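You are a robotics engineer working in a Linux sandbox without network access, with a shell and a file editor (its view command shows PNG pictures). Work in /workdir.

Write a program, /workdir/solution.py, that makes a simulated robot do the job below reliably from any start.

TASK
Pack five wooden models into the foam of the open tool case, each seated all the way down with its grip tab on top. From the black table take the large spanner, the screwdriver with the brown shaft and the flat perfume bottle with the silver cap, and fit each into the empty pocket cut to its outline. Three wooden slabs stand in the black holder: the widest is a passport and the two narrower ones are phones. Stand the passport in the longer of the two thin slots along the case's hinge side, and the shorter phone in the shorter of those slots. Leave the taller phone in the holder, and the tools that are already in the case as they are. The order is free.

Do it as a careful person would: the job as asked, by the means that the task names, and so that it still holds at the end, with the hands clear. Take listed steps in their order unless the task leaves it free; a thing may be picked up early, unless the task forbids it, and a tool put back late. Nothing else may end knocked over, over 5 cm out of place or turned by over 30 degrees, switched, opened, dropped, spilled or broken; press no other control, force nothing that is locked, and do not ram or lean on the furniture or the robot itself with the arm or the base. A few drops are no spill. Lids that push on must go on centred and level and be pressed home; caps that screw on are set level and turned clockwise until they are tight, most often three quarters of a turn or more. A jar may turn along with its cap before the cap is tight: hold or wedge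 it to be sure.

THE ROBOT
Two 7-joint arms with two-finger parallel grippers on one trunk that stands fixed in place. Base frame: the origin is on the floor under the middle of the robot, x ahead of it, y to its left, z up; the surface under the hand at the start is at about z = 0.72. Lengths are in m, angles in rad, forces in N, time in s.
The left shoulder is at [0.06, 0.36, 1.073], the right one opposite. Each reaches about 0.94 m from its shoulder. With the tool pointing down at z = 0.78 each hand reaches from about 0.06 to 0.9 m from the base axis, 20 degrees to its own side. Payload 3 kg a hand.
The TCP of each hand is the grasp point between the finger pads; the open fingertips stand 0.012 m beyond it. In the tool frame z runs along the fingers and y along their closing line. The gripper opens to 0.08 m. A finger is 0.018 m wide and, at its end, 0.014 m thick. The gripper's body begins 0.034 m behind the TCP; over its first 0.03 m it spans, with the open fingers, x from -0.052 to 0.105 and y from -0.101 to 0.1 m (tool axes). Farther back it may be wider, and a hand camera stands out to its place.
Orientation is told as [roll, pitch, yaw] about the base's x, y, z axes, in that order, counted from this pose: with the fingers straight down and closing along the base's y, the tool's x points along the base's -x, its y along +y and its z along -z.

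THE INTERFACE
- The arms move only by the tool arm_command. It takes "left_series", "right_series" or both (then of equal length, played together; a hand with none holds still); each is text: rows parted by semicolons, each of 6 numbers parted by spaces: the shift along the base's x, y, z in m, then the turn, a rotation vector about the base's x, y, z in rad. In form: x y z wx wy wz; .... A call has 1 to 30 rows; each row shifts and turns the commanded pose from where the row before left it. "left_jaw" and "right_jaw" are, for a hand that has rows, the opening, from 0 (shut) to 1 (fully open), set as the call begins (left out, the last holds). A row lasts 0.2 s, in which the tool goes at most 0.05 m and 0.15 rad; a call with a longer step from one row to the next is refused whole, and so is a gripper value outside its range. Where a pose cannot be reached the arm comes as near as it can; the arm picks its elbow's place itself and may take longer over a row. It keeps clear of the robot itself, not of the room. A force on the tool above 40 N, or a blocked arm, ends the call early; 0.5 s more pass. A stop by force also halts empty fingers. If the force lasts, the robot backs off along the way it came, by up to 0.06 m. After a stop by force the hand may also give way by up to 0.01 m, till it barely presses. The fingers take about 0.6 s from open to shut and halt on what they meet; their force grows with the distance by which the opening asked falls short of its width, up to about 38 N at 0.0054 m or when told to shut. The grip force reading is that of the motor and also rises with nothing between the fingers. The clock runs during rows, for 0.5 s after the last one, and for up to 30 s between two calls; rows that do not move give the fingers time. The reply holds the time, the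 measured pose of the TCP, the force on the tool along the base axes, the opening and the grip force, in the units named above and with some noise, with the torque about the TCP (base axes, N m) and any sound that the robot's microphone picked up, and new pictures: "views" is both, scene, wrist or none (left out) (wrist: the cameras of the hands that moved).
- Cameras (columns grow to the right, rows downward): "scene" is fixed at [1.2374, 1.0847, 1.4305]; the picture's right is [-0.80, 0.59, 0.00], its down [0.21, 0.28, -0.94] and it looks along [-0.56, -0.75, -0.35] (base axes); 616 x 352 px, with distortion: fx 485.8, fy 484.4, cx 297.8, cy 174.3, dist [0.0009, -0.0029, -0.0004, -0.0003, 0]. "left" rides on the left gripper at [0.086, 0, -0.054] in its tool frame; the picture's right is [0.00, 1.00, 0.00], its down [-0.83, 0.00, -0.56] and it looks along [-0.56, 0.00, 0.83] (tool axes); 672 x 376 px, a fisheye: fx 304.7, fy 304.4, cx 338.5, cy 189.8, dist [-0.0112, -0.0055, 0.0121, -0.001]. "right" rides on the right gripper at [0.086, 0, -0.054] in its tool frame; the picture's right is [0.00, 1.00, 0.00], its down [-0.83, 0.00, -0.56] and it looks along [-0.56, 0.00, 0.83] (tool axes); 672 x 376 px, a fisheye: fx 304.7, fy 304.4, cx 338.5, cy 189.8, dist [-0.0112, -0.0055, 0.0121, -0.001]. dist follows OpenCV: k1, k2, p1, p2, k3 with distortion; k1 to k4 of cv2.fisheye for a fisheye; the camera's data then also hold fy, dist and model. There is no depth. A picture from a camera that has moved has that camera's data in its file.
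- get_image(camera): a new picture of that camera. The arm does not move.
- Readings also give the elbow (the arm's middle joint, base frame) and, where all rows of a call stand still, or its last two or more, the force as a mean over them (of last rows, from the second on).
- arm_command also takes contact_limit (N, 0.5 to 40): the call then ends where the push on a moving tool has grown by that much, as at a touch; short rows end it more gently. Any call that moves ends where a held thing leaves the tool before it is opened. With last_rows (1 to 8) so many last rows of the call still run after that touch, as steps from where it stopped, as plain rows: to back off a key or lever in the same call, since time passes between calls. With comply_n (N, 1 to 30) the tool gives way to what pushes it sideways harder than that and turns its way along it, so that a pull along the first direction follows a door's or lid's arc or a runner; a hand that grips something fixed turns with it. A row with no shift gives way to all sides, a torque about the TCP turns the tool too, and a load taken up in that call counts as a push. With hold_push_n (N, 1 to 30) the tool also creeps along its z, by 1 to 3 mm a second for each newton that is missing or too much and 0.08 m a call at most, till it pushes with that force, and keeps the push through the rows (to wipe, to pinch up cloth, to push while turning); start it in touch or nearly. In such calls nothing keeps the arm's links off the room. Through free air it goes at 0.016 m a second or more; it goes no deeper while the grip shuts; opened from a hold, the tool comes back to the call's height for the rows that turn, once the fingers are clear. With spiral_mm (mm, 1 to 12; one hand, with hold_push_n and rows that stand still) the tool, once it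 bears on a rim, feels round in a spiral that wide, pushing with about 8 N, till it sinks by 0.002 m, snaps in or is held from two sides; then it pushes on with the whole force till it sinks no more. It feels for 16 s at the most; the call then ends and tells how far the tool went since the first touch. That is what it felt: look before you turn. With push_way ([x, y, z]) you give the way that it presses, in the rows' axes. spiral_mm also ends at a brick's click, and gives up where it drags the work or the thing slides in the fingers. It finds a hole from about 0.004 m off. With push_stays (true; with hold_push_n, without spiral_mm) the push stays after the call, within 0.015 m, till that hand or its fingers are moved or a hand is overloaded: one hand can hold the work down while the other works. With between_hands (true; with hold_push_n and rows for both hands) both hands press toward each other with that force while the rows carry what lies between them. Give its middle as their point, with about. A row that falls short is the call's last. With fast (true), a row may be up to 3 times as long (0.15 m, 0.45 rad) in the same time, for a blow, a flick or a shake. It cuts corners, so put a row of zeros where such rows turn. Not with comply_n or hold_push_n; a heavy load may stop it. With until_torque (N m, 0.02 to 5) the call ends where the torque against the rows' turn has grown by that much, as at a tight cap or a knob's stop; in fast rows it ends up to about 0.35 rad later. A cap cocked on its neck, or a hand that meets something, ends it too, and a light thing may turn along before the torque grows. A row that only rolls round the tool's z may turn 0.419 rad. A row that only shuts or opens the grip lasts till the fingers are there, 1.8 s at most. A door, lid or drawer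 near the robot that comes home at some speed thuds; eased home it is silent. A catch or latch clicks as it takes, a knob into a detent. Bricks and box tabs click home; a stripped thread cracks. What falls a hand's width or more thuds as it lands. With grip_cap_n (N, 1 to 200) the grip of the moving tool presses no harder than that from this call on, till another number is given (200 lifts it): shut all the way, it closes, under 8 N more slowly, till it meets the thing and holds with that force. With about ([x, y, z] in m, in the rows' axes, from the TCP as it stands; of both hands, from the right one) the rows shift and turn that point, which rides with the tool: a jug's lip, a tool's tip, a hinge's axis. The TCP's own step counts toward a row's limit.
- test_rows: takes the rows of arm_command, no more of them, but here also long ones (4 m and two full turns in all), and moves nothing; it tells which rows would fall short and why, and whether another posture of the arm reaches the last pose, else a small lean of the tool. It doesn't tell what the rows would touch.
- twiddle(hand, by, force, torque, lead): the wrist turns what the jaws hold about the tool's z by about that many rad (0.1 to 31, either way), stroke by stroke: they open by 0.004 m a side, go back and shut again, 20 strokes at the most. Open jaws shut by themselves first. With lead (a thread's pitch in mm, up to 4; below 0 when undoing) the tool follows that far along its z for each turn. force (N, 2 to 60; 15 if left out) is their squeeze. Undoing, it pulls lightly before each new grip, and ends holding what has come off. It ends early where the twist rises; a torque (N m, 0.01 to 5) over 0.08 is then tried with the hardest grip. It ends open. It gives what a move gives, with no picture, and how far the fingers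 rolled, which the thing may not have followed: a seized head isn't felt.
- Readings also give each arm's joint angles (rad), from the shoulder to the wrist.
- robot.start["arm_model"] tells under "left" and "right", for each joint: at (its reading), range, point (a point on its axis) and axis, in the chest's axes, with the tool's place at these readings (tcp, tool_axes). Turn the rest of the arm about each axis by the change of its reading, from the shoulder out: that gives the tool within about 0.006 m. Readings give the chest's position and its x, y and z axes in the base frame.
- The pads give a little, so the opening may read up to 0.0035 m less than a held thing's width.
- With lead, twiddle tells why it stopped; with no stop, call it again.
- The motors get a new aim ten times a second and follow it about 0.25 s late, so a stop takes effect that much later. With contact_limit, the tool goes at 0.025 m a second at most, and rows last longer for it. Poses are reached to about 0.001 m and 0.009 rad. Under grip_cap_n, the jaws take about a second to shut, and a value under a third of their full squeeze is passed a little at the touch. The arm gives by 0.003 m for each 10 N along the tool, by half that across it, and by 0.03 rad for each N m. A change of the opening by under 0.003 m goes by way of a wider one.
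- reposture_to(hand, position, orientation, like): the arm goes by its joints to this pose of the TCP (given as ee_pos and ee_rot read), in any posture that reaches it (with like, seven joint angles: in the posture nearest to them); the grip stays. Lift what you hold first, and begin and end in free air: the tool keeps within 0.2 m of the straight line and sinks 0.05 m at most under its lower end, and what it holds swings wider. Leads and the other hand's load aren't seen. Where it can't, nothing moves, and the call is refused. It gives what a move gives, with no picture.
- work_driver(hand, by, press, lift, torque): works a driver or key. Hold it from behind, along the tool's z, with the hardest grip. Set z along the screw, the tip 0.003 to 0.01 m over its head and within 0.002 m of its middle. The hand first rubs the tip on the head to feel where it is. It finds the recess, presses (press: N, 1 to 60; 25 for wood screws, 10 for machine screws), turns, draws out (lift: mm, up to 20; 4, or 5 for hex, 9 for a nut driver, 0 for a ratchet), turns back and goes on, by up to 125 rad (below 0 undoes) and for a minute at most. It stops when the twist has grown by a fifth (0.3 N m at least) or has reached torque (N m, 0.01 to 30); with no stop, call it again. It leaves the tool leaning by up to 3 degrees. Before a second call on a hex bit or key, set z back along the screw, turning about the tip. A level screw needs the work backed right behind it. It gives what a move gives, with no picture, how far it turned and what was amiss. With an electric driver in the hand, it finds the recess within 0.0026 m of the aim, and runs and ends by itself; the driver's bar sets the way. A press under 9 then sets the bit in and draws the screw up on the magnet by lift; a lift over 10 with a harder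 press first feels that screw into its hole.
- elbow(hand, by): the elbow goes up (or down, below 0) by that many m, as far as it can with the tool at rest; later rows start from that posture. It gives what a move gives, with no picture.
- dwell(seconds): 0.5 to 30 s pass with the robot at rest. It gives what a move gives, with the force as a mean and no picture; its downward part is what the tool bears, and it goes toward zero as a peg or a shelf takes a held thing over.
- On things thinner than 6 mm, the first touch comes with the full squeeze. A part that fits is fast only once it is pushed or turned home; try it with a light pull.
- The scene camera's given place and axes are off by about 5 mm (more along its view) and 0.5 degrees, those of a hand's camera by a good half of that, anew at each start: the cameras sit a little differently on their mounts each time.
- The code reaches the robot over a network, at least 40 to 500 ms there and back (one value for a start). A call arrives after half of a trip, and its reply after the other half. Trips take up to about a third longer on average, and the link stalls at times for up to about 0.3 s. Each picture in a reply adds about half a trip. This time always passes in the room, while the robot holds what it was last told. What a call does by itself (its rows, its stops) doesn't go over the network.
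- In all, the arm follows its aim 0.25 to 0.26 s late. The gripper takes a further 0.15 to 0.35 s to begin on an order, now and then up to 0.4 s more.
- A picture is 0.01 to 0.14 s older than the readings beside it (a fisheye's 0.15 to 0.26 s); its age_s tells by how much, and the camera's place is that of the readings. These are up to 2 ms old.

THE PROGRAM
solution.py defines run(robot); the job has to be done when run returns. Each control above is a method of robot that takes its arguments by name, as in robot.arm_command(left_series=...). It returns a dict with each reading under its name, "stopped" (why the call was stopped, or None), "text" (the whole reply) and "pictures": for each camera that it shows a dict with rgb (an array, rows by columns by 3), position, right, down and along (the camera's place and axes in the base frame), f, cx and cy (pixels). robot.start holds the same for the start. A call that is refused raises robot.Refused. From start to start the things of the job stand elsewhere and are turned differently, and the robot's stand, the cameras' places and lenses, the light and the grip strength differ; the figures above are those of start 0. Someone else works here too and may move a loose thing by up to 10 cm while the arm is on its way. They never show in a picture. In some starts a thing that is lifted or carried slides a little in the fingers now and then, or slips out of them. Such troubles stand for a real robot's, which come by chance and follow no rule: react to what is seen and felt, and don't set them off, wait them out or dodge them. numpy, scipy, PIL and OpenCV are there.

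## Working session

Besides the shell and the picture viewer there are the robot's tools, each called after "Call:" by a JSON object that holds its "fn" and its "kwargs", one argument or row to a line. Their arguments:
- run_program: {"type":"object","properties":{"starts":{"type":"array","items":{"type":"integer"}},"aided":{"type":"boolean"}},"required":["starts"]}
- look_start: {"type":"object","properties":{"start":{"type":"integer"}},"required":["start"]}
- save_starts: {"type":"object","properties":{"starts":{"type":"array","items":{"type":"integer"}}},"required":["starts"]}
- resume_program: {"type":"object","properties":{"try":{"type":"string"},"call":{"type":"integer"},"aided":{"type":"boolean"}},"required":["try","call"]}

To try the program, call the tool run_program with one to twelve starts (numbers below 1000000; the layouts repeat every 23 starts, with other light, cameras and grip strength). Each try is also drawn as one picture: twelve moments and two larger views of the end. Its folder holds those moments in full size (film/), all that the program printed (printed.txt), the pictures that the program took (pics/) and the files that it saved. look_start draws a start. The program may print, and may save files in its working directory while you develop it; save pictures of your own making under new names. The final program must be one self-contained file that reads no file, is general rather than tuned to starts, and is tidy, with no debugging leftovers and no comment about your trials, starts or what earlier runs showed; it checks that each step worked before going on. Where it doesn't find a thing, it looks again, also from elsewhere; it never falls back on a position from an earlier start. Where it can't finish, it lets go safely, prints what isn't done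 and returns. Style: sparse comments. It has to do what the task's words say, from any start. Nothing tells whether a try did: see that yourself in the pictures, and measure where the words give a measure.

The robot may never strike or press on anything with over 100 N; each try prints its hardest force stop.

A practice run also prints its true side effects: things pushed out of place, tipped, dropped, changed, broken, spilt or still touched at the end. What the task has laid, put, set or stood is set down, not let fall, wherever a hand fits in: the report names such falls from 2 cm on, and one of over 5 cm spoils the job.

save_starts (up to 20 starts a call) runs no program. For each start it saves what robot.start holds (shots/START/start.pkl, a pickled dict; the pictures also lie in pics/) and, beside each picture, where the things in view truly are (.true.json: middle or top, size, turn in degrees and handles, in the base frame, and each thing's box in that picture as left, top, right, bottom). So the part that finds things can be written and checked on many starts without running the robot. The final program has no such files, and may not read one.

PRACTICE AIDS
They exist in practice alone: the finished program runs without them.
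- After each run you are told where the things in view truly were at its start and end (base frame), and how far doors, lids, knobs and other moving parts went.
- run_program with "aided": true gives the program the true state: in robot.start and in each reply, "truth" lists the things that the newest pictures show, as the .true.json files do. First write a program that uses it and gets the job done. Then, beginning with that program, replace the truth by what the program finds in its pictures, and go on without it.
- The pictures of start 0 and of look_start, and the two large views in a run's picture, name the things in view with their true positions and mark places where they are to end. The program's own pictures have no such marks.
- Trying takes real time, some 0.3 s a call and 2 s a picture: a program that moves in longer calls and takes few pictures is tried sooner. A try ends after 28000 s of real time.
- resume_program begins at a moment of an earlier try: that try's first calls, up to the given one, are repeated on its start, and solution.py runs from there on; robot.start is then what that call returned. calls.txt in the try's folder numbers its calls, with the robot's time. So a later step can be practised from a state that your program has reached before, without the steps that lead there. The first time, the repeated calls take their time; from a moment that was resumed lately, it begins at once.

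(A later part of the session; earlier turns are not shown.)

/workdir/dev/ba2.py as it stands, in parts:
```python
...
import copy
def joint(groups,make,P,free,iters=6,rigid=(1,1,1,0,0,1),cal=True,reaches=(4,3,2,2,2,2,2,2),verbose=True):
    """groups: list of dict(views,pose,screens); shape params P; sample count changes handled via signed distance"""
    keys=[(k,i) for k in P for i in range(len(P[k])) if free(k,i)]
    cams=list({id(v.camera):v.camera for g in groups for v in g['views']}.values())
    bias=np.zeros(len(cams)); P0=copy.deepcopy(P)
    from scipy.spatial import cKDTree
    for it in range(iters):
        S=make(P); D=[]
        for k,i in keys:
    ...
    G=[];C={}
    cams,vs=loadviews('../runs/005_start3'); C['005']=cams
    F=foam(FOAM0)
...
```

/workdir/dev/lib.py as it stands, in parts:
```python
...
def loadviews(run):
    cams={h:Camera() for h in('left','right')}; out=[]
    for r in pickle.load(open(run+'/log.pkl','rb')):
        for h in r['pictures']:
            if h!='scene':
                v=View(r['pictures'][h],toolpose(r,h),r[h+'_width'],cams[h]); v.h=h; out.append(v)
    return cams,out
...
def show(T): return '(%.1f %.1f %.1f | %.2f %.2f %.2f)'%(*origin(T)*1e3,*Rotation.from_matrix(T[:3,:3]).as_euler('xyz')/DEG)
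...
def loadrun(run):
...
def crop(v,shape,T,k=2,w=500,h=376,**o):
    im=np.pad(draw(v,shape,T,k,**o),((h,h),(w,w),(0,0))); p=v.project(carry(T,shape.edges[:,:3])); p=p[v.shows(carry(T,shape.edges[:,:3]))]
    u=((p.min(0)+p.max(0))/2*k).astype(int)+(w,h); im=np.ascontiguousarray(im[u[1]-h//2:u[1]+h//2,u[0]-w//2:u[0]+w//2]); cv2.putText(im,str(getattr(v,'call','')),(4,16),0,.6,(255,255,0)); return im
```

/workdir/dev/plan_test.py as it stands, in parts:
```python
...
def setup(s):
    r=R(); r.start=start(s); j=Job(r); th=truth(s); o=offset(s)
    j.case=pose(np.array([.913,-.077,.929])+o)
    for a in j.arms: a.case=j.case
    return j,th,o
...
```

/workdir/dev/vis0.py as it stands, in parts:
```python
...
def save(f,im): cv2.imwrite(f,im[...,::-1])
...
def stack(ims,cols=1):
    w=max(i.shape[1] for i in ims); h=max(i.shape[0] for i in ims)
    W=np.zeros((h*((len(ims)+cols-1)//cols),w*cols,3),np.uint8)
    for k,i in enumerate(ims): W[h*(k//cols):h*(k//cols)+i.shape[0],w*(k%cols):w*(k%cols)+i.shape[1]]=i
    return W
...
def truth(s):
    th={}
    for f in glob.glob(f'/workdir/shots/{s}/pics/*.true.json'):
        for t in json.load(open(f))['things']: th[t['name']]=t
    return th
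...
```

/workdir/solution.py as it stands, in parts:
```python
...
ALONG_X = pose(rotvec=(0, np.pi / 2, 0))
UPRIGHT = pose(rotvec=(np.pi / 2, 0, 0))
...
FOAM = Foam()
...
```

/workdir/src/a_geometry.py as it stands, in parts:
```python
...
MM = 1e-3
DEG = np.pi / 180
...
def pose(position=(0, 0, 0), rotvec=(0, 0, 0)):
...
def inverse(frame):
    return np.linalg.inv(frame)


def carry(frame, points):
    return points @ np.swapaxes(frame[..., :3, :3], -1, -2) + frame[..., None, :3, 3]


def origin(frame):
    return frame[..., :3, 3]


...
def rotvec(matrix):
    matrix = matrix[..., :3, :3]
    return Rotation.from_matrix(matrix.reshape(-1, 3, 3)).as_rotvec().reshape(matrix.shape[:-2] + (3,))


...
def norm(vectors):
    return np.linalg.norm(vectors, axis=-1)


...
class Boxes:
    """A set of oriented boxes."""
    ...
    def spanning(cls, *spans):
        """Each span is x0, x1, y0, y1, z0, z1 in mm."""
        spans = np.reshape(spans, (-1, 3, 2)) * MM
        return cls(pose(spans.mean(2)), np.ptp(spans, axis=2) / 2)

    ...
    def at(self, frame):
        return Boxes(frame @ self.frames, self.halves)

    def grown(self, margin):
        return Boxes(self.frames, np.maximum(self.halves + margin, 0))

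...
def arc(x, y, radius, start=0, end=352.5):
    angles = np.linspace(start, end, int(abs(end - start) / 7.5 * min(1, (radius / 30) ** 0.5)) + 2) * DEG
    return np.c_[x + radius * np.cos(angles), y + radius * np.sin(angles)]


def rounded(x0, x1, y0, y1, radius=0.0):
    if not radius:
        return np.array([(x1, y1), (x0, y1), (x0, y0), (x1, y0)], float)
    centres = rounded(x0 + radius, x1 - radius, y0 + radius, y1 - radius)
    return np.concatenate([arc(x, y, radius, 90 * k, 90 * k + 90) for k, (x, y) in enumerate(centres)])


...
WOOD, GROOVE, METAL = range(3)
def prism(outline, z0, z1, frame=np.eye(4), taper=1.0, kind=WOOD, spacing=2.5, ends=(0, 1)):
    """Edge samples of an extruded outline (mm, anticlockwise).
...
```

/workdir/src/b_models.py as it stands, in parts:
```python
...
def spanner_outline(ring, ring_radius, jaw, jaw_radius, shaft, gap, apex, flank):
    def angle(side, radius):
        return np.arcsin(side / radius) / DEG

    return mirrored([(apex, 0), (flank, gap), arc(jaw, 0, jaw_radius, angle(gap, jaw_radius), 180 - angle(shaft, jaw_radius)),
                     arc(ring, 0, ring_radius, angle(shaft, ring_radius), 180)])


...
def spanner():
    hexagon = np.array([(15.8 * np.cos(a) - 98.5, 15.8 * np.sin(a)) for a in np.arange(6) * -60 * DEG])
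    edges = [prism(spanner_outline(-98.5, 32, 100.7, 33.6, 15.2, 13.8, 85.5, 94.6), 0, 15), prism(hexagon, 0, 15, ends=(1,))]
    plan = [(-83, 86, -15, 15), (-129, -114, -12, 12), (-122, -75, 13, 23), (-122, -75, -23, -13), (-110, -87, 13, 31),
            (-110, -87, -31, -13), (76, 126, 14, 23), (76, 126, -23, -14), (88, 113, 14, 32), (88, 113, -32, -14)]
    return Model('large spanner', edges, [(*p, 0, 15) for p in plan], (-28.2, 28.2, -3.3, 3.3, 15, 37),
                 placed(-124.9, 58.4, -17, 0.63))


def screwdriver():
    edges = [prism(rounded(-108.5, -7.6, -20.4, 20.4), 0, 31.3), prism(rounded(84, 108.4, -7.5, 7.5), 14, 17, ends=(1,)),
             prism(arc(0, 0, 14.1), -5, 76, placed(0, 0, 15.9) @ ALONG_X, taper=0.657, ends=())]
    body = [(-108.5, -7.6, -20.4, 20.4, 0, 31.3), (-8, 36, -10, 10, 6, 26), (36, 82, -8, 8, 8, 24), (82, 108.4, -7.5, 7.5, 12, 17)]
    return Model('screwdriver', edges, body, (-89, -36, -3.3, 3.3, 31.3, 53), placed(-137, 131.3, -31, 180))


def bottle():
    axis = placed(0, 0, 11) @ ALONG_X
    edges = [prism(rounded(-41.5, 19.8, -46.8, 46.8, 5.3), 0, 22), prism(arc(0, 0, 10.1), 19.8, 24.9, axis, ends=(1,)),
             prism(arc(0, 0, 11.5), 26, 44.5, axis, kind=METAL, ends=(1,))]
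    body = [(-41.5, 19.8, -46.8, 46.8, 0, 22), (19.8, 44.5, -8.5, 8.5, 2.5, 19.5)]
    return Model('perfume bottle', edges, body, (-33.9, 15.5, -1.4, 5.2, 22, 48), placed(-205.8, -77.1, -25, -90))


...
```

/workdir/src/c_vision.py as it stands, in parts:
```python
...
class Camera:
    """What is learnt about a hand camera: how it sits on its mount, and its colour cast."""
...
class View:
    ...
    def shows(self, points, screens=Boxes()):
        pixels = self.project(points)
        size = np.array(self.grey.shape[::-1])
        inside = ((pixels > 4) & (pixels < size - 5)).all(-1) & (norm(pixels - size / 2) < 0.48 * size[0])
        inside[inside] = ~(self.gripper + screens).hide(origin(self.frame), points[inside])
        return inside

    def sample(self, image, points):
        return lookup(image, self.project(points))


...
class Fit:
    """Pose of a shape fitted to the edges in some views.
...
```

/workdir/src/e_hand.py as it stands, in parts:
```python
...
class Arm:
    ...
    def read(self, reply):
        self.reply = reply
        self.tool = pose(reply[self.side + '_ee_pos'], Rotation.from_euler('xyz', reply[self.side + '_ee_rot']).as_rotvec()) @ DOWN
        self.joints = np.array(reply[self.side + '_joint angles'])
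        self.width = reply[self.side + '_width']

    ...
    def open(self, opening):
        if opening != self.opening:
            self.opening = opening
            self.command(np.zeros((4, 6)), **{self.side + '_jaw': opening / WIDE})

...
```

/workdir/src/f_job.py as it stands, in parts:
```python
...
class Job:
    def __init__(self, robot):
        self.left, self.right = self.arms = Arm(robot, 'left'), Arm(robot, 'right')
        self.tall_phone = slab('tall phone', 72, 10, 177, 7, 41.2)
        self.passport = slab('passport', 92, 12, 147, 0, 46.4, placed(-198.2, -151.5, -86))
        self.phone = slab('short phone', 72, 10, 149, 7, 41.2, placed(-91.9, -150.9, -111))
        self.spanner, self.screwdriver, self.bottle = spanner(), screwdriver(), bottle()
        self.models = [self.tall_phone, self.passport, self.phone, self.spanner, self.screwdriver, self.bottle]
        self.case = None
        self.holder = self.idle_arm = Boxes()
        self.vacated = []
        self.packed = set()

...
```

```bash
cd /workdir && cat runs/006_start0/printed.txt | cut -c1-200 | head -150; cat dev/fitshapes.py dev/shapes_fit.py
```

```text
CAL right (912.6 -77.4 928.2|0.0 0.0 -0.2) [-1.2  3.2  3.7] [-4.3  0.   1. ] 1.156
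CAL left (912.6 -76.6 928.0|0.0 0.0 -0.0) [-2.5 -1.3 -4.5] [-2.9  1.8 -0.2] 1.061
  fit 35 ll phone 6 (407.0 -97.0 743.9|1.0 -0.0 90.7) m 0.67 n 661 moved [-3.4 13.6 -0.1  0.   1.   0.7] 
  fit 35 ll phone 6 (436.8 -256.5 744.0|-0.4 0.2 90.2) m 0.74 n 531 moved [ 2.4 -1.9 -0.  -0.2 -0.4  0.2] 
  fit 35 ll phone 6 (406.9 -252.0 744.0|1.1 -0.1 89.8) m 0.61 n 623 moved [-3.5 -9.3 -0.   0.1  1.1 -0.2] 
  fit 35 ll phone 6 (436.5 -237.7 744.0|-0.3 0.0 90.3) m 0.55 n 532 moved [ 2.1 -3.   0.   0.  -0.3 -5.7] 
  fit 35 ll phone 6 (404.2 -118.6 743.9|2.2 -0.1 91.1) m 0.57 n 668 moved [-6.2 12.1 -0.1  0.1  2.2  1.1] 
  fit 35 passport 6 (407.0 -112.2 743.8|0.5 0.1 89.9) m 0.77 n 792 moved [-3.4  2.5 -0.2 -0.1  0.5 -0.1] 
  fit 35 passport 6 (406.9 -258.9 744.0|0.5 0.0 89.2) m 0.56 n 684 moved [-3.5 -0.2  0.  -0.   0.5 -0.8] 
  fit 35 passport 6 (406.8 -95.5 744.0|0.6 -0.0 89.9) m 0.60 n 766 moved [-3.6 -0.9  0.   0.   0.6 -0.1] 
  fit 35 passport 6 (406.1 -127.8 744.0|1.0 -0.1 90.0) m 0.66 n 801 moved [-4.3  6.9 -0.   0.1  1.   0. ] 
  fit 35 passport 6 (403.7 -244.2 744.0|2.1 -0.0 90.2) m 0.52 n 618 moved [-6.7 -5.6 -0.   0.   2.1  0.2] 
  fit 35 rt phone 6 (407.6 -256.4 744.0|0.0 0.1 89.7) m 0.78 n 460 moved [-2.8 -1.7 -0.  -0.1  0.  -0.3] 
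  fit 35 rt phone 6 (407.5 -238.0 744.0|0.1 -0.0 87.8) m 0.65 n 437 moved [-2.9 -3.3  0.   0.   0.1  3.8] 
  fit 35 rt phone 6 (407.2 -275.6 744.0|0.1 0.0 90.1) m 0.62 n 493 moved [-3.2 -0.9 -0.  -0.   0.1  0.1] 
  fit 35 rt phone 6 (407.1 -275.7 744.0|0.1 0.1 90.2) m 0.63 n 500 moved [ 0.7 18.9 -0.  -0.1  0.1  0.2] 
  fit 35 rt phone 6 (407.8 -220.8 744.0|0.2 0.0 88.1) m 0.49 n 426 moved [-2.6 -6.2  0.   0.   0.2  4.1] 
  fit 35  spanner 6 (440.7 346.3 720.0|-0.1 0.0 -92.0) m 0.96 n 1555 moved [ 2.2 -3.  -0.   0.   0.1 -2. ] 
  fit 35  spanner 6 (440.6 342.7 720.1|0.1 0.1 88.0) m 0.71 n 1570 moved [-1.8 -2.6  0.1 -0.1  0.1 -2. ] 
  fit 35  spanner 6 (440.6 342.7 720.1|0.1 0.1 88.0) m 0.71 n 1570 moved [ -1.8 -22.6   0.1  -0.1   0.1  -2. ] 
  fit 35  spanner 6 (440.7 346.3 720.0|-0.1 0.0 -92.0) m 0.96 n 1555 moved [  2.2 -23.   -0.    0.    0.1  -2. ] 
  fit 35  spanner 6 (440.7 346.3 720.0|-0.1 0.0 -92.0) m 0.96 n 1555 moved [ 2.2 17.  -0.   0.   0.1 -2. ] 
  fit 35 ewdriver 6 (317.8 252.7 720.3|-0.1 0.1 -69.5) m 0.94 n 1212 moved [ 3.4 -4.6  0.3  0.1  0.2  2.5] 
  fit 35 ewdriver 6 (306.2 284.8 720.2|-0.0 0.0 -68.8) m 0.46 n 1160 moved [-4.2  7.5  0.2  0.   0.1  3.2] 
  fit 35 ewdriver 6 (317.8 252.7 720.3|-0.1 0.2 -69.5) m 0.95 n 1212 moved [-4.6 15.4  0.3  0.1  0.2  2.5] 
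  fit 35 e bottle 6 (349.0 58.4 720.6|-0.1 0.1 -91.7) m 0.94 n 992 moved [ 2.6 -2.9  0.6  0.1  0.1 -1.7] 
  fit 35 e bottle 6 (349.7 80.1 720.6|0.1 -0.0 88.5) m 0.70 n 977 moved [ 3.3  2.8  0.6  0.   0.1 -1.5] 
  fit 35 e bottle 6 (329.0 58.9 720.5|0.1 0.0 -91.1) m 0.46 n 915 moved [ 2.6 -2.5  0.5  0.  -0.1 -1.1] 
  fit 35 e bottle 6 (333.2 80.5 720.5|-0.1 0.0 88.6) m 0.44 n 888 moved [ 6.8  3.2  0.5 -0.  -0.1 -7.4] 
PLAN 35 perfume bottle right side yaw 180 tilt 15 (-205.8 -77.1 -25.0|0.0 0.0 -90.0) t 87.5
   call 38 reposture_to
  fit 41 e bottle 1 (349.0 58.3 720.5|-0.1 -0.0 -91.6) m 0.88 n 177 moved [-0.  -0.1 -0.1 -0.1  0.   0.1] true-est [-0.  -0.3 -0.5] yaw -73.0 tilt 90
   feel 46 False [-0.4  1.5  0.4 -0.4 -0.1  0.4] [0.5, 0.2, -0.5]
   shut 50 0.0066 38.3 [0.3, -1.2, 0.0]
  fit 51 e bottle 1 (348.2 57.9 720.2|-0.2 -0.6 -91.6) m 0.89 n 158 moved [-0.1  0.8 -0.3 -0.4  0.1  0. ] true-est [-0.3 -0.2 -0.2] yaw 13.0 tilt 90
  fit 56 e bottle 1 (705.8 -154.3 946.8|0.2 2.3 -90.4) m 0.84 n 148 moved [ 0.1  1.6 -5.6  2.2 -0.1 -0. ] true-est [0.3 0.2 0.2] yaw 86.0 tilt 93
  fit 61 e bottle 1 (705.8 -154.5 934.1|0.1 0.5 -89.9) m 0.86 n 148 moved [-0.   0.1 -0.   0.2 -0.1  0. ] true-est [ 0.2 -0.3 -0.1] yaw 85.0 tilt 91
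   feel 66 False [-0.4 -0.7 -0.2 -0.  -0.1  0.1] [-0.8, -0.6, -1.4]
   feel 67 True [-0.  -0.1  5.6 -0.3  0.   0.2] [0.6, -1.1, 0.0]
perfume bottle touched True height 1.5880007108501903
  fit 68 e bottle 1 (706.3 -154.0 905.2|-0.0 0.8 -90.1) m 0.95 n 92 moved [0.  0.3 0.4 1.  0.  0. ] true-est [-0.3 -0.6 -0.1] yaw 87.0 tilt 91
  fit 71 e bottle 1 (706.1 -154.4 904.6|-0.0 -0.2 -90.1) m 0.94 n 108 moved [-0.2 -0.4  1.6 -0.2  0.   0.1] true-est [-0.1  0.4 -0.6] yaw 92.0 tilt 90
PLAN 71 passport right side yaw 0 tilt 5 (-198.2 -151.5 -86.0|0.0 0.0 180.0) t 170.6
  fit 74 passport 1 (406.7 -113.8 743.8|0.5 0.2 89.8) m 0.85 n 87 moved [-0.3 -1.6 -0.  -0.1 -0.1 -0. ] true-est [ 0.7  0.5 -0.3] yaw -90.0 tilt 0
   feel 79 False [ 0.  -1.  -0.3 -0.3  0.2 -0.3] [-0.7, -0.5, -0.3]
   shut 83 0.0066 38.3 [0.4, 1.2, -0.7]
  fit 84 passport 1 (407.4 -107.8 742.5|0.3 -1.9 89.8) m 0.94 n 52 moved [ 0.7  5.3 -1.4  1.7 -0.4 -0. ] true-est [ 0.2 -2.8  2. ] yaw -90.0 tilt 0
  fit 89 passport 1 (718.7 -228.4 947.3|-0.3 1.6 180.0) m 0.90 n 61 moved [ 3.8  0.9 -6.9  0.4 -1.5 -0. ] true-est [ 0.4 -0.2  2.2] yaw 0.0 tilt 2
  fit 94 passport 1 (714.8 -228.3 932.9|-0.3 0.2 179.5) m 0.97 n 62 moved [ 0.1  0.1 -1.   0.  -0.2 -0. ] true-est [ 0.5 -0.4  3.6] yaw 0.0 tilt 0
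   feel 99 False [-1.1 -1.2 -0.1  0.2  0.1  0.3] [0.1, 0.2, -1.0]
   feel 100 True [ 0.7  0.5  2.4 -0.   0.1  0. ] [-1.0, 0.3, 0.3]
passport touched True height -1.6493257870699995
  fit 101 passport 1 (711.1 -228.2 841.8|0.1 -1.6 179.6) m 0.89 n 53 moved [-3.4 -0.1  1.5 -0.1  1.5 -0.1] true-est [ 2.8 -0.9  1.7] yaw 0.0 tilt 1
  fit 104 passport 1 (715.5 -227.0 841.2|-1.2 0.2 179.7) m 0.76 n 123 moved [ 1.6  1.4 -0.7  1.2 -0.2 -0. ] true-est [ 0.8 -1.4  2.3] yaw 0.0 tilt 0
PLAN 104 short phone left ENDS yaw 270 tilt -20 (-505.6 -38.2 -184.3|0.5 0.2 90.1) t 222.9
   call 108 reposture_to
  fit 111 rt phone 1 (412.7 -256.5 743.7|-2.2 0.1 90.1) m 0.78 n 144 moved [ 5.1 -0.1 -0.2  0.1 -2.3  0.4] true-est [-1.7  0.4 -0.2] yaw -90.0 tilt 0
   feel 116 False [ 0.3  0.  -1.1  0.1  0.1 -0. ] [-0.3, 0.5, -0.7]
   shut 118 0.0413 37.8 [-0.7, 0.4, 0.4]
  fit 119 rt phone 1 (413.1 -256.6 743.9|-1.7 0.0 89.9) m 0.77 n 103 moved [ 0.8  0.3  0.1 -0.   0.4 -0.5] true-est [-2.9 -0.5  0.6] yaw -90.0 tilt 0
   STOP 122 stopped in row 9 (left hand): the held thing left the tool; the commanded pose is now the measured one
stopped in row 9 (left hand): the held thing left the tool; the commanded pose is now the measured one
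PLAN 122 screwdriver left side yaw 0 tilt 35 (-137.0 131.3 -31.0|0.0 0.0 180.0) t 260.9
  fit 126 ewdriver 1 (318.0 253.0 720.2|-0.1 0.2 -69.5) m 0.66 n 145 moved [ 0.2  0.2 -0.1 -0.  -0.   0. ] true-est [-0.1  0.1 -0.7] yaw -70.0 tilt 0
   feel 131 False [ 1.2  0.1  1.5 -0.2  0.2  0. ] [0.0, 0.5, 0.7]
   shut 135 0.0068 38.1 [-0.5, 0.0, 0.9]
  fit 136 ewdriver 1 (318.0 254.5 715.8|-0.2 3.2 -69.6) m 0.56 n 48 moved [-0.2  1.3 -4.6  3.   1.  -0. ] true-est [-0.6 -0.2  4.7] yaw -70.0 tilt 0
  fit 141 ewdriver 1 (776.9 56.2 953.1|0.4 1.8 -179.9) m 0.58 n 48 moved [ 1.5 -0.  -2.3  0.  -1.7  0.1] true-est [-0.   0.7  5.5] yaw 180.0 tilt 2
  fit 146 ewdriver 1 (776.4 54.2 930.1|-0.5 1.4 -179.9) m 0.69 n 49 moved [ 0.8  0.6 -4.   0.2 -1.2  0. ] true-est [0.2 0.1 9.4] yaw 180.0 tilt 3
   feel 151 False [ 0.2  0.4 -0.7 -0.1  0.2 -0.3] [-0.4, 0.1, -0.8]
   feel 152 True [ 0.5  0.1  4.7  0.  -0.1 -0.3] [0.3, -0.5, 0.6]
screwdriver touched True height 0.6644739745347295
  fit 153 ewdriver 1 (776.8 55.2 896.7|-0.1 0.5 179.7) m 0.54 n 50 moved [ 0.3  0.2 -1.2  0.  -0.5 -0. ] true-est [-0.5 -0.1  9.8] yaw 180.0 tilt 4
  fit 156 ewdriver 1 (775.2 54.6 898.5|-0.2 1.0 179.7) m 0.60 n 95 moved [-0.6 -0.1  1.2  0.2 -1.1 -0.3] true-est [0.2 0.5 0. ] yaw 180.0 tilt 0
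PLAN 156 large spanner left side yaw 180 tilt 20 (-124.9 58.4 -17.0|0.0 0.0 0.6) t 314.1
  fit 159  spanner 1 (440.9 346.3 719.8|-0.1 0.0 -92.0) m 0.95 n 288 moved [ 0.2  0.  -0.2  0.  -0.   0. ] true-est [ 0.1 -0.3 -0.3] yaw -92.0 tilt 0
   feel 164 False [ 0.1 -0.8 -1.1 -0.1  0.3 -0. ] [-0.7, -0.9, 0.7]
   shut 168 0.0065 37.8 [-1.0, 0.0, 0.1]
  fit 169  spanner 1 (440.7 346.3 720.5|-0.1 0.4 -91.9) m 0.91 n 114 moved [-0.1  0.   0.1  0.5 -0.1  0.1] true-est [ 0.2 -0.2  0. ] yaw -92.0 tilt 0
   STOP 172 stopped in row 8 (left hand): the held thing left the tool; the commanded pose is now the measured one
stopped in row 8 (left hand): the held thing left the tool; the commanded pose is now the measured one
PLAN 172 short phone left ENDS yaw 270 tilt -20 (-505.6 -38.2 -184.3|0.5 0.2 90.1) t 342.2
  fit 176 rt phone 1 (411.6 -254.5 743.7|-2.0 -0.0 89.7) m 0.82 n 143 moved [-1.5  2.  -0.2  0.  -0.4 -0.2] true-est [-3.  -0.4 -0.2] yaw -90.0 tilt 0
   feel 181 False [ 0.6  0.  -1.   0.2  0.  -0. ] [-0.7, -0.3, 0.3]
   shut 185 0.0411 38.5 [0.3, 0.4, -0.2]
  fit 186 rt phone 1 (410.8 -254.9 743.4|-1.3 0.2 89.6) m 0.81 n 113 moved [-0.4 -1.  -0.8 -0.5  0.7 -0.3] true-est [-3.1 -0.4  0.2] yaw -90.0 tilt 0
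  fit 191 rt phone 1 (404.5 -115.2 820.6|1.9 0.2 90.2) m 0.85 n 182 moved [-2.8  0.6 -0.4  0.3  1.6  0.2] true-est [-2.  -0.1  1. ] yaw -90.0 tilt 2
  fit 196 rt phone 1 (406.6 -116.5 800.4|0.5 0.5 90.1) m 0.91 n 182 moved [-0.1 -0.2 -0.  -0.1 -0.1  0.1] true-est [-2.2 -0.2  1.1] yaw -90.0 tilt 0
   feel 201 False [ 0.2 -0.2 -0.7  0.1 -0.3  0.1] [-0.4, -0.2, -0.5]
   feel 202 True [-0.3  0.9  3.3 -0.2 -0.  -0.4] [-0.2, 1.1, 0.4]
short phone touched True height -0.6504006469036927
  fit 203 rt phone 1 (407.0 -114.2 743.6|0.0 0.3 89.2) m 0.93 n 112 moved [ 0.7  0.3  0.2  0.1 -0.4 -0.5] true-est [-2.  -0.1  0.9] yaw -90.0 tilt 0
  fit 206 rt phone 1 (408.4 -114.5 742.6|-0.7 0.1 89.9) m 0.80 n 145 moved [ 1.9  0.3 -1.5  0.1 -1.2 -0.1] true-est [-2.6  0.4  0.9] yaw -90.0 tilt 0
PLAN 206 short phone right side yaw 0 tilt 10 (-91.9 -150.9 -111.0|0.0 0.0 180.0) t 396.1
  fit 210 rt phone 1 (407.7 -114.6 742.6|-1.3 0.1 89.4) m 0.76 n 96 moved [-0.8 -0.1 -0.   0.  -0.6 -0.6] true-est [-1.   0.5  1. ] yaw -90.0 tilt 0
   feel 215 False [-0.7  0.9  0.6 -0.  -0.  -0.1] [0.2, 0.6, -0.2]
   shut 219 0.0064 37.4 [0.2, -0.5, 1.1]
  fit 220 rt phone 1 (407.0 -110.0 742.0|-0.8 -1.5 89.4) m 0.89 n 44 moved [-1.1  4.3 -0.5  1.6  0.4 -0.3] true-est [ 0.1 -3.   2.5] yaw -90.0 tilt 0
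  fit 225 rt phone 1 (827.0 -224.9 952.1|-0.4 1.7 179.7) m 0.83 n 52 moved [ 3.3  1.7 -2.3  0.5 -1.7  0.2] true-est [ 1.3 -0.5  4.4] yaw 0.0 tilt 2
  fit 230 rt phone 1 (821.8 -228.0 934.1|-0.1 0.4 179.7) m 0.85 n 53 moved [ 0.6  0.5  0.   0.2 -0.2 -0.1] true-est [1.6 0.2 4.4] yaw 0.0 tilt 0
   feel 235 False [-0.5 -0.4 -1.  -0.2  0.1 -0. ] [0.4, 0.3, -1.2]
   feel 236 False [ 1.1  0.5  1.3  0.1 -0.1 -0. ] [0.0, 0.3, -1.2]
short phone touched False height -2.670576446504924
  fit 237 rt phone 1 (819.7 -225.6 816.0|-0.8 -1.1 179.8) m 0.98 n 44 moved [-2.4  1.2  1.5  0.6  1.2 -0. ] true-est [ 1.9 -0.4  2.6] yaw 0.0 tilt 0
  fit 240 rt phone 1 (821.5 -225.1 816.8|-1.1 -0.6 179.8) m 0.85 n 100 moved [ 0.9  2.7 -0.3  1.1  0.6  0. ] true-est [ 0.7 -1.5  1.7] yaw 0.0 tilt 0
PLAN 240 large spanner left side yaw 180 tilt 20 (-124.9 58.4 -17.0|0.0 0.0 0.6) t 455.4
   call 244 reposture_to
  fit 247  spanner 1 (448.7 346.4 719.8|-0.1 0.2 -89.2) m 0.94 n 316 moved [ 7.9  0.  -0.6 -0.3  0.   2.6] true-est [ 0.3 -0.3 -0.3] yaw -89.0 tilt 0
   feel 252 False [-0.4 -1.5  0.3  0.1 -0.6  0.1] [-0.3, 0.5, 0.3]
   shut 256 0.0067 38.2 [-0.1, 0.7, 0.0]
  fit 257  spanner 1 (448.1 346.7 720.3|-0.2 0.5 -89.1) m 0.94 n 113 moved [-0.2  0.8  1.2  0.3  0.1  0. ] true-est [-0.2 -0.5  0.2] yaw -89.0 tilt 0
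  fit 263  spanner 1 (785.8 -17.7 949.6|-0.1 0.9 1.0) m 0.93 n 119 moved [-0.5  0.1 -4.4  0.1  1.   0.2] true-est [ 0.9 -0.3 -0.1] yaw 1.0 tilt 0
  fit 268  spanner 1 (788.3 -18.6 934.7|-0.4 -0.1 0.4) m 0.92 n 119 moved [ 0.  -0.   0.1 -0.2 -0.  -0.1] true-est [ 0.7 -0.5 -1.2] yaw 0.0 tilt 1
   feel 273 False [ 0.2  0.2 -0.  -0.1 -0.1  0.3] [-0.7, -0.4, -0.4]
   feel 274 True [ 0.2  0.3  6.4 -0.1  0.2 -0.2] [0.1, 0.1, 0.1]
large spanner touched True height 2.3787811084801103
  fit 275  spanner 1 (788.8 -17.2 913.1|-0.1 0.6 0.5) m 0.94 n 109 moved [-0.2 -0.  -0.1 -0.   0.4  0. ] true-est [ 0.   0.2 -0.6] yaw 0.0 tilt 0
  fit 278  spanner 1 (788.8 -17.2 912.1|-0.1 -0.1 0.5) m 0.98 n 238 moved [ 0.8  1.2  0.9 -0.1 -0.1 -0.1] true-est [0.2 0.2 0.4] yaw 0.0 tilt 0
calls 279 pictures 57 cpu 76 clock 528.0
import pickle,sys
exec(open('/workdir/dev/shapes_fit.py').read())
exec(open('/workdir/src/c_vision.py').read())
from scipy.optimize import least_squares
np.set_printoptions(suppress=True,linewidth=170,precision=2)
def gripper_boxes(opening):
    g=opening/2/MM
    f=[(-9,9,g,g+15,-7,12),(-10,10,g+5,g+21,-16,-5),(-11,11,g+9,g+27,-36,-14)]
    return Boxes.spanning(*f,*[(a,b,-d,-c,e,h) for a,b,c,d,e,h in f],(-24,24,-101,101,-50,-34),(-32,32,-102,102,-100,-45))
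class Shape:
    def __init__(s,edges,solid=Boxes()): s.edges=np.concatenate(edges); s.solid=solid
def toolpose(r,h):
    T=pose(r[h+'_ee_pos']); T[:3,:3]=Rotation.from_euler('xyz',r[h+'_ee_rot']).as_matrix()@np.diag([-1.,1,-1]); return T
def loadviews(run):
    cams={h:Camera() for h in('left','right')}; out=[]
    for r in pickle.load(open(run+'/log.pkl','rb')):
        for h in r['pictures']:
            if h!='scene':
                v=View(r['pictures'][h],toolpose(r,h),r[h+'_width'],cams[h]); v.h=h; out.append(v)
    return cams,out
def foam(P):
    E=[]
    for k,o in foam_outlines(P).items():
        e=prism(o,0,0,kind=GROOVE,ends=(1,),spacing=3)
        x,y=e[:,0]/MM,e[:,1]/MM
        if k=='bo': e=e[~((y<-95)&(x>-235)&(x<-178))]
        if k=='cap': e=e[y<-108]
        if k=='mh': e=e[x<-38]
        if k=='mi': e=e[~((x<-25)&(y>-138)&(y<-102))]
        E.append(e); 
    s=Shape(E); s.ids=np.concatenate([[k]*len(e) for k,e in zip(foam_outlines(P),E)]); return s
def draw(v,shape,T,k=2,screens=Boxes(),reach=2,im=None):
    if im is None: im=cv2.resize(v.picture['rgb'],None,fx=k,fy=k,interpolation=cv2.INTER_CUBIC)
    i,f,s,p,g=measure_edges(v,shape,T,screens,reach)
    for u,a,b in zip((v.project(p)+.5)*k-.5,f,s):
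        cv2.circle(im,tuple(np.round(u*8).astype(int)),6,(0,255,0) if abs(a)<1 and b>1.5 else (255,0,0),-1,cv2.LINE_AA,3)
    return im
if __name__=='__main__':
    from vis0 import stack,save
    cams,vs=loadviews('../runs/004_start0'); F=foam(FOAM0); ims=[]
    for h,idx in (('left',(0,1,4)),('right',(-3,-2,-1))):
        W=[vs[i] for i in idx]
        f=Fit(W,F,pose((.913,-.077,.929)),(20,20,1,.01,.01,2),calibrate=True)
        print(h,origin(f.pose)*1e3,heading(f.pose)/DEG,f.match,f.count,np.median(abs(f.misses)),(inverse(Camera().mount)@cams[h].mount)[:3,3]*1e3,rotvec(cams[h].mount)*1e3,f.spread*1e3)
        ims+=[draw(v,F,f.pose)[:,200:1150] for v in W[1:]]
    save('../pics/m.png',stack(ims,2))
# parametric shapes for offline fitting
import numpy as np
exec(open('/workdir/src/a_geometry.py').read())
ALONG_X=pose(rotvec=(0,np.pi/2,0)); UPRIGHT=pose(rotvec=(np.pi/2,0,0))
def spanner_outline(ring,rr,jaw,rj,shaft,gap,apex,flank):
    a=lambda h,r: np.arcsin(h/r)/DEG
    return mirrored([(apex,0),(flank,gap),arc(jaw,0,rj,a(gap,rj),180-a(shaft,rj)),arc(ring,0,rr,a(shaft,rr),180)])
FOAM0=dict(
 sp=[-125,59,.6,-98.5,35,99.5,36.5,18,10.7,88,94],
 dr=[-137,132,111.5,12,-4.5,17.8,-111.5,25.8],
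 cam=[-207.5,-77,-28.7,15,-176,-108.5,32],
 bo=[-256.5,-156,-100.5,-32.5,9], cap=[-230,-183,-130.5,9],
 sm=[-129,-88.5,-101.7,-38,8], mh=[-151.5,-132,-107.5,7], mi=[-31,115,-174.5,-64.5,18],
 pa=[-248,-149.5,-161,-142.5], ph=[-131.5,-53,-159.3,-143], sq=[33,101.5,-57.5,10.5,22],
 rim=[-340,340,-256,242,13,12])
def foam_outlines(P):
    def put(o,x,y,a): return carry(pose((x,y,0),(0,0,a*DEG)),np.c_[o,0*o[:,0]])[:,:2]
    s=P['sp']; d=P['dr']; c=P['cam']; k=P['cap']; m=P['mh']
    return dict(sp=put(spanner_outline(*s[3:]),*s[:3]),
      dr=put(mirrored([(d[2],d[3]),(d[4],d[5]),(d[4],d[7]),(d[6],d[7])]),d[0],d[1],180),
      cam=np.array([(c[0],c[2]),(c[1],c[2]),(c[1],c[3]),(c[5],c[3]),(c[5],c[6]),(c[4],c[6]),(c[4],c[3]),(c[0],c[3])]),
      bo=rounded(*P['bo']),cap=rounded(k[0],k[1],k[2],-90,k[3]),sm=rounded(*P['sm']),mh=rounded(m[0],0,m[1],m[2],m[3]),mi=rounded(*P['mi']),
      pa=rounded(*P['pa']),ph=rounded(*P['ph']),sq=rounded(*P['sq']))
```

```bash
cd /workdir && sed -i 's/placed(-124.9, 58.4, -17, 0.63)/placed(-124.4, 58.9, -16, 0.63)/; s/placed(-137, 131.3, -31, 180)/placed(-137, 131.3, -30, 180)/; s/placed(-205.8, -77.1, -25, -90)/placed(-205.8, -77.1, -24, -90)/' src/b_models.py && sed -i 's/placed(-198.2, -151.5, -86)/placed(-198.2, -151.5, -85)/; s/placed(-91.9, -150.9, -111)/placed(-91.9, -150.9, -110)/' src/f_job.py && sed -i 's/\.929\])+o/.928])+o/' dev/plan_test.py && cd dev && python - <<'E'
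from lib import *
t=truth(0)
for k,v in t.items():
    print(k,{a:b for a,b in v.items() if a not in('name','box')})
cams,cases,V,F=loadrun('006')
print([(v.call,v.h[0]) for v in V.values()])
E
cat vis0.py | head -70
```

```text
large wooden spanner {'centre': [0.441, 0.346, 0.738], 'size': [0.261, 0.067, 0.037], 'yaw': -92.0, 'tilt': 0, 'foot_top_z': [0.72, 0.757]}
large spanner pocket {'top': [0.788, -0.018, 0.912], 'size': [0.268, 0.074], 'yaw': 1.0}
wooden screwdriver {'centre': [0.318, 0.253, 0.746], 'size': [0.217, 0.041, 0.053], 'yaw': -70.0, 'tilt': 0, 'foot_top_z': [0.72, 0.773]}
screwdriver pocket {'top': [0.776, 0.055, 0.898], 'size': [0.223, 0.052], 'yaw': 180.0}
wooden passport {'centre': [0.408, -0.113, 0.817], 'size': [0.092, 0.012, 0.147], 'yaw': -90.0, 'tilt': 0, 'foot_top_z': [0.744, 0.891]}
small wooden phone {'centre': [0.408, -0.256, 0.818], 'size': [0.072, 0.01, 0.149], 'yaw': -90.0, 'tilt': 0, 'foot_top_z': [0.744, 0.893]}
wooden perfume bottle {'centre': [0.349, 0.058, 0.744], 'size': [0.048, 0.094, 0.083], 'yaw': -73.0, 'tilt': 90, 'foot_top_z': [0.72, 0.768]}
perfume pocket {'top': [0.706, -0.158, 0.904], 'size': [0.097, 0.1], 'yaw': -90.0}
near stay link {'centre': [0.592, -0.316, 1.077], 'handles': [[0.592, -0.279, 1.046]], 'moves': 'turns', 'axis': [1.0, 0.0, 0.0], 'pivot': [0.59, -0.26, 1.03], 'now': -0.0, 'shut_open': [0.0, 178.0]}
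near stay arm {'centre': [0.588, -0.194, 0.982], 'moves': 'turns', 'axis': [-1.0, 0.0, 0.0], 'pivot': [0.59, -0.127, 0.934], 'now': -0.0, 'shut_open': [-4.0, 175.0]}
near case latch {'centre': [0.733, 0.176, 0.888], 'handles': [[0.733, 0.17, 0.861]], 'moves': 'turns', 'axis': [-1.0, 0.0, 0.0], 'pivot': [0.733, 0.174, 0.918], 'now': 176.0, 'shut_open': [0.0, 176.0]}
large wooden phone {'centre': [0.436, -0.256, 0.832], 'size': [0.072, 0.01, 0.177], 'yaw': -90.0, 'tilt': 0, 'foot_top_z': [0.744, 0.921]}
slotted holder {'centre': [0.42, -0.18, 0.759], 'size': [0.259, 0.08, 0.079], 'yaw': -90.0, 'tilt': 0, 'foot_top_z': [0.72, 0.799]}
[(0, 'r'), (0, 'l'), (3, 'r'), (5, 'r'), (7, 'r'), (9, 'r'), (11, 'r'), (13, 'r'), (15, 'r'), (18, 'l'), (20, 'l'), (22, 'l'), (24, 'l'), (27, 'l'), (29, 'l'), (31, 'l'), (33, 'l'), (35, 'l'), (41, 'r'), (51, 'r'), (56, 'r'), (61, 'r'), (68, 'r'), (71, 'r'), (74, 'r'), (84, 'r'), (89, 'r'), (94, 'r'), (101, 'r'), (104, 'r'), (111, 'l'), (119, 'l'), (126, 'l'), (136, 'l'), (141, 'l'), (146, 'l'), (153, 'l'), (156, 'l'), (159, 'l'), (169, 'l'), (176, 'l'), (186, 'l'), (191, 'l'), (196, 'l'), (203, 'l'), (206, 'l'), (210, 'r'), (220, 'r'), (225, 'r'), (230, 'r'), (237, 'r'), (240, 'r'), (247, 'l'), (257, 'l'), (263, 'l'), (268, 'l'), (275, 'l'), (278, 'l')]
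import numpy as np, cv2, pickle, sys
from scipy.spatial.transform import Rotation as Rot
from scipy.optimize import least_squares
from base import *
class V:
    def __init__(s,rep,h):
        p=rep['pictures'][h]; s.h=h; s.rgb=p['rgb']; s.p=p; s.rep=rep
        R=np.stack([p['right'],p['down'],p['along']],1); u,_,vt=np.linalg.svd(R); s.R0=u@vt; s.c0=np.array(p['position'])
        s.set(np.zeros(6))
    def set(s,e):
        s.R=s.R0@Rot.from_rotvec(e[3:6]).as_matrix(); s.c=s.c0+s.R0@e[:3]
    def proj(s,X):
        q=(X-s.c)@s.R; p=s.p; r=np.hypot(q[...,0],q[...,1])+1e-12; t=np.arctan2(r,q[...,2]); k=p['dist']; t2=t*t
        if p['model']=='fisheye': d=t*(1+t2*(k[0]+t2*(k[1]+t2*(k[2]+t2*k[3]))))/r
        else: d=1/q[...,2]
        return np.stack([p['cx']+p['f']*d*q[...,0],p['cy']+p['fy']*d*q[...,1]],-1)
    def ray(s,uv):
        p=s.p; x=(uv[...,0]-p['cx'])/p['f']; y=(uv[...,1]-p['cy'])/p['fy']; d=np.hypot(x,y)+1e-12; t=d.copy(); k=p['dist']
        for _ in range(8):
            t2=t*t; t=d/(1+t2*(k[0]+t2*(k[1]+t2*(k[2]+t2*k[3]))))
        return np.stack([np.sin(t)*x/d,np.sin(t)*y/d,np.cos(t)],-1)@s.R.T
    def rect(s,o,ex,ey,nx,ny,res):
        j,i=np.meshgrid(np.arange(nx),np.arange(ny))
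        X=np.array(o)+res*(j[...,None]*np.array(ex)+i[...,None]*np.array(ey))
        uv=s.proj(X).astype(np.float32)
        return cv2.remap(s.rgb,uv[...,0],uv[...,1],cv2.INTER_CUBIC)
def load(run):
    L=pickle.load(open(run+'/log.pkl','rb'))
    return [V(r,h) for r in L for h in r['pictures'] if h!='scene']
def save(f,im): cv2.imwrite(f,im[...,::-1])
def grid(im,u0,v0,res,step=.01,sv=-1):
    im=np.ascontiguousarray(im).copy()
    for k in range(-200,200):
        j=int(round((k*step-u0)/res)); i=int(round((k*step-v0)/res*sv))
        if 0<=j<im.shape[1]:
            im[::5,j]=(0,255,0)
            if k%2==0: cv2.putText(im,'%d'%round(k*step*1e3),(j+2,12),0,.4,(255,255,0))
        if 0<=i<im.shape[0]: im[i,::5]=(0,255,0); cv2.putText(im,'%d'%round(k*step*1e3),(2,i-2),0,.4,(255,255,0))
    return im
def top(v,c,yaw,z,hx,hy,res=.0003):
    a=np.radians(yaw); ex=np.array([np.cos(a),np.sin(a),0]); ey=np.array([-np.sin(a),np.cos(a),0])
    return grid(v.rect(np.r_[c,z]-hx*ex+hy*ey,ex,-ey,int(2*hx/res),int(2*hy/res),res),-hx,hy,res)
def side(v,c,yaw,off,z0,z1,hx,res=.0003,base=.72):
    a=np.radians(yaw); ex=np.array([np.cos(a),np.sin(a),0]); ey=np.array([-np.sin(a),np.cos(a),0])
    return grid(v.rect(np.r_[c,base+z1]-hx*ex+off*ey,ex,[0,0,-1],int(2*hx/res),int((z1-z0)/res),res),-hx,z1,res)
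def stack(ims,cols=1):
    w=max(i.shape[1] for i in ims); h=max(i.shape[0] for i in ims)
    W=np.zeros((h*((len(ims)+cols-1)//cols),w*cols,3),np.uint8)
    for k,i in enumerate(ims): W[h*(k//cols):h*(k//cols)+i.shape[0],w*(k%cols):w*(k%cols)+i.shape[1]]=i
    return W
import json,glob
def truth(s):
    th={}
    for f in glob.glob(f'/workdir/shots/{s}/pics/*.true.json'):
        for t in json.load(open(f))['things']: th[t['name']]=t
    return th
def offset(s):
    t=truth(s)['large spanner pocket']['top']; return np.array([t[0]-.788,t[1]+.018,0])
def shot(s,h):
    v=V(pickle.load(open(f'/workdir/shots/{s}/start.pkl','rb')),h); return v
def line3(im,v,a,b,col,k=1):
    X=np.linspace(a,b,40); ok=((X-v.c)@v.R[:,2])>.05
    uv=(v.proj(X[ok])+.5)*k-.5
    if len(uv)>1: cv2.polylines(im,[np.round(uv*8).astype(np.int32)],False,col,1,cv2.LINE_AA,3)
```

```bash
cd /workdir/dev && cat > ba4.py <<'E'
from lib import *
import copy
src=open('ba2.py').read(); exec(src[src.index('def joint'):src.index("if __name__")])
class Shape:
    def __init__(s,edges,solid=Boxes()): s.edges=np.concatenate(edges); s.solid=solid
def tab(x0,x1,y0,y1,z0,z1): return prism(rounded(x0,x1,y0,y1),z0,z1,ends=(1,),spacing=1.5)
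def sol(*s): return Boxes.spanning(*s).grown(-.001)
def spanner(P):
    o=P['o']; t=P['t']; h=P['h']
    hexa=np.array([(o[0]+h[0]*np.cos(a),h[0]*np.sin(a)) for a in -np.arange(6)*60*DEG])
    return Shape([prism(spanner_outline(*o),0,h[1]),prism(hexa,0,h[1],ends=(1,)),tab(*t[:4],h[1],t[4])],sol((-82,82,-15,15,0,15),(*t[:4],15,t[4])))
def driver(P):
    b=P['b']; t=P['t']; c=P['c']; l=P['l']; F=pose((0,0,c[3]*MM))@ALONG_X
    return Shape([prism(rounded(b[0],b[1],-b[2],b[2]),0,b[3]),tab(*t[:4],b[3],t[4]),prism(arc(0,0,c[0]),-5,c[2],F,taper=c[1]/c[0],ends=()),
       prism(rounded(84,l[0],-l[1],l[1]),l[2]-3,l[2],ends=(1,))[:]],sol((b[0],b[1],-b[2],b[2],0,b[3]),(*t[:4],b[3],t[4])))
def bottle(P):
    b=P['b']; t=P['t']; c=P['c']; n=P['n']; F=pose((0,c[4]*MM,c[3]*MM))@ALONG_X
    return Shape([prism(rounded(b[0],b[1],-b[2],b[2],b[3]),0,b[4]),tab(*t[:4],b[4],t[4]),prism(arc(0,0,n[0]),b[1],n[1],F,ends=(1,)),prism(arc(0,0,c[0]),c[1],c[2],F,kind=METAL,ends=(1,))],
      sol((b[0],b[1],-b[2],b[2],0,b[4]),(*t[:4],b[4],t[4])))
def slabs(P):
    b=P['b']; t=P['t']
    return Shape([prism(rounded(-b[0],b[0],0,b[2],b[3]),-b[1],b[1],UPRIGHT),tab(*t[:4],b[2],t[4])],sol((-b[0],b[0],-b[1],b[1],0,b[2]),(*t[:4],b[2],t[4])))
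PS=dict(spanner=(spanner,dict(o=[-98.5,32,100.7,33.6,15.2,13.8,85.5,94.6],h=[15.8,15],t=[-28.2,28.2,-3.3,3.3,37]),(.432,.201,.72),-77),
 driver=(driver,dict(b=[-108.5,-7.6,20.4,31.3],t=[-88,-36,-3.3,3.3,53],c=[14.1,9.3,76,15.9],l=[108.4,7.5,17]),(.296,.229,.72),-84),
 bottle=(bottle,dict(b=[-41.5,19.8,46.8,5.3,24],t=[-33.9,13.5,-1.4,5.2,48],c=[11.5,26,44.5,11,0],n=[10.1,24.9]),(.299,.058,.72),-91),
 passport=(slabs,dict(b=[46,6,125,0],t=[-23.2,23.2,-3.3,3.3,147]),(.358,-.113,.744),-90),
 phone=(slabs,dict(b=[36,5,127,9],t=[-20.6,20.6,-3.3,3.3,149]),(.358,-.256,.744),-90),
 tall=(slabs,dict(b=[36,5,155,9],t=[-20.6,20.6,-3.3,3.3,177]),(.386,-.256,.744),-90))
def load5():
    cams,vs=loadviews('../runs/005_start3')
    for h,sl in (('left',slice(0,12)),('right',slice(21,35))):
        f=Fit(vs[sl],FOAM,pose((.863,-.077,.928)),(20,20,.3,.01,.01,2),calibrate=True,reaches=(12,8,5,3,2,2))
        c=np.concatenate([v.sample(v.rgb,carry(f.pose,FOAM.edges[:,:3])) for v in vs[sl]]); cams[h].blue_gain=np.median(c[:,0]/(c[:,2]+.1))
        print(h,show(f.pose),f.match,origin(inverse(Camera().mount)@cams[h].mount)*1e3,rotvec(cams[h].mount)*1e3)
    return cams,vs
if __name__=='__main__':
    cams,vs=load5()
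    holder=Boxes.spanning((-40,40,-129.5,129.5,0,79)).at(pose((.37,-.18,.72)))
    T={n:pose(p,(0,0,y*DEG)) for n,(m,Q,p,y) in PS.items()}; ims=[]
    for n,(m,Q,p,y) in PS.items():
        if n not in sys.argv[1:]: continue
        scr=holder
        for k in PS:
            if k!=n: scr=scr+PS[k][0](PS[k][1]).solid.at(T[k]).grown(.003)
        G=[]
        for W in (vs[12:21],vs[35:]):
            W=[v for v in W if norm(origin(v.frame)-p)<.42 and v.shows(np.array([p])+[0,0,.02 if m is not slabs else .13])[0]]
            if len(W)<2: continue
            f=Fit(W,m(Q),T[n],(10,10,.1,.01,.01,3),screens=scr); G.append(dict(views=W,pose=f.pose,screens=scr))
        print('==',n,[len(g['views']) for g in G])
        fixed={'spanner':[('o',0)],'driver':[('b',0)],'bottle':[('b',0)],'passport':[('b',3)]}.get(n,[])
        joint(G,m,Q,lambda k,i:(k,i) not in fixed,rigid=(1,1,0,0,0,1) if m is not slabs else (1,1,0,1,0,1),cal=False)
        g=G[0] if m is not slabs else G[-1]
        for v in sorted(g['views'],key=lambda v:norm(origin(v.frame)-p))[:4]:
            ims.append(crop(v,m(Q),g['pose'],3,500,500,screens=scr))
    save('../pics/m.png',stack(ims,4))
E
OMP_NUM_THREADS=1 python ba4.py passport phone bottle
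```

```text
left (861.9 -78.0 928.1 | -0.00 0.02 -0.37) 0.9605524313595766 [-0.47  0.21  5.33] [-0.82 -4.23  2.27]
right (862.1 -77.3 928.5 | -0.00 0.01 -0.02) 0.9671810475983482 [ 1.94 -0.77 -0.59] [ 1.51 -2.94 -0.21]
== bottle [7, 6]
median 0.24405009835982971 bias [0.13 0.17] per view [0.16 0.25 0.21 0.26 0.2  0.59 0.14 0.28 0.26 0.43 0.25 0.19 0.3 ]
[298.58  57.79 719.81] [ -0.   -0.  -91.8]
[298.68  58.52 719.91] [ -0.     0.   -91.49]
[-0.47  0.21  5.33] [-0.82 -4.23  2.27]
[ 1.94 -0.77 -0.59] [ 1.51 -2.94 -0.21]
b [-41.5   19.81  46.83   5.33  22.03]
t [-33.91  15.31  -1.39   5.24  46.71]
c [11.48 26.   44.53 10.97 -0.13]
n [10.16 24.85]
== passport [2, 13]
median 0.3323336079050253 bias [0.62 0.51] per view [0.39 0.41 0.21 0.4  0.39 0.39 0.24 0.21 0.25 0.44 0.33 0.35 0.29 0.41 0.27]
[ 356.38 -111.56  743.95] [ -0.33   0.33 -90.08]
[ 357.63 -112.52  743.86] [ -0.06   0.06 -90.05]
[-0.47  0.21  5.33] [-0.82 -4.23  2.27]
[ 1.94 -0.77 -0.59] [ 1.51 -2.94 -0.21]
b [ 45.1    5.67 125.14   0.  ]
t [-23.18  23.27  -3.1    3.23 146.63]
== phone [11]
median 0.35378427357670433 bias [-0.1] per view [0.29 0.53 0.49 0.53 0.37 0.13 0.32 0.37 0.4  0.3  0.2 ]
[ 358.45 -255.87  744.07] [  0.25  -0.25 -90.3 ]
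[ 1.94 -0.77 -0.59] [ 1.51 -2.94 -0.21]
b [ 35.31   4.88 128.5    7.54]
t [-20.76  20.56  -3.29   4.25 148.6 ]
```

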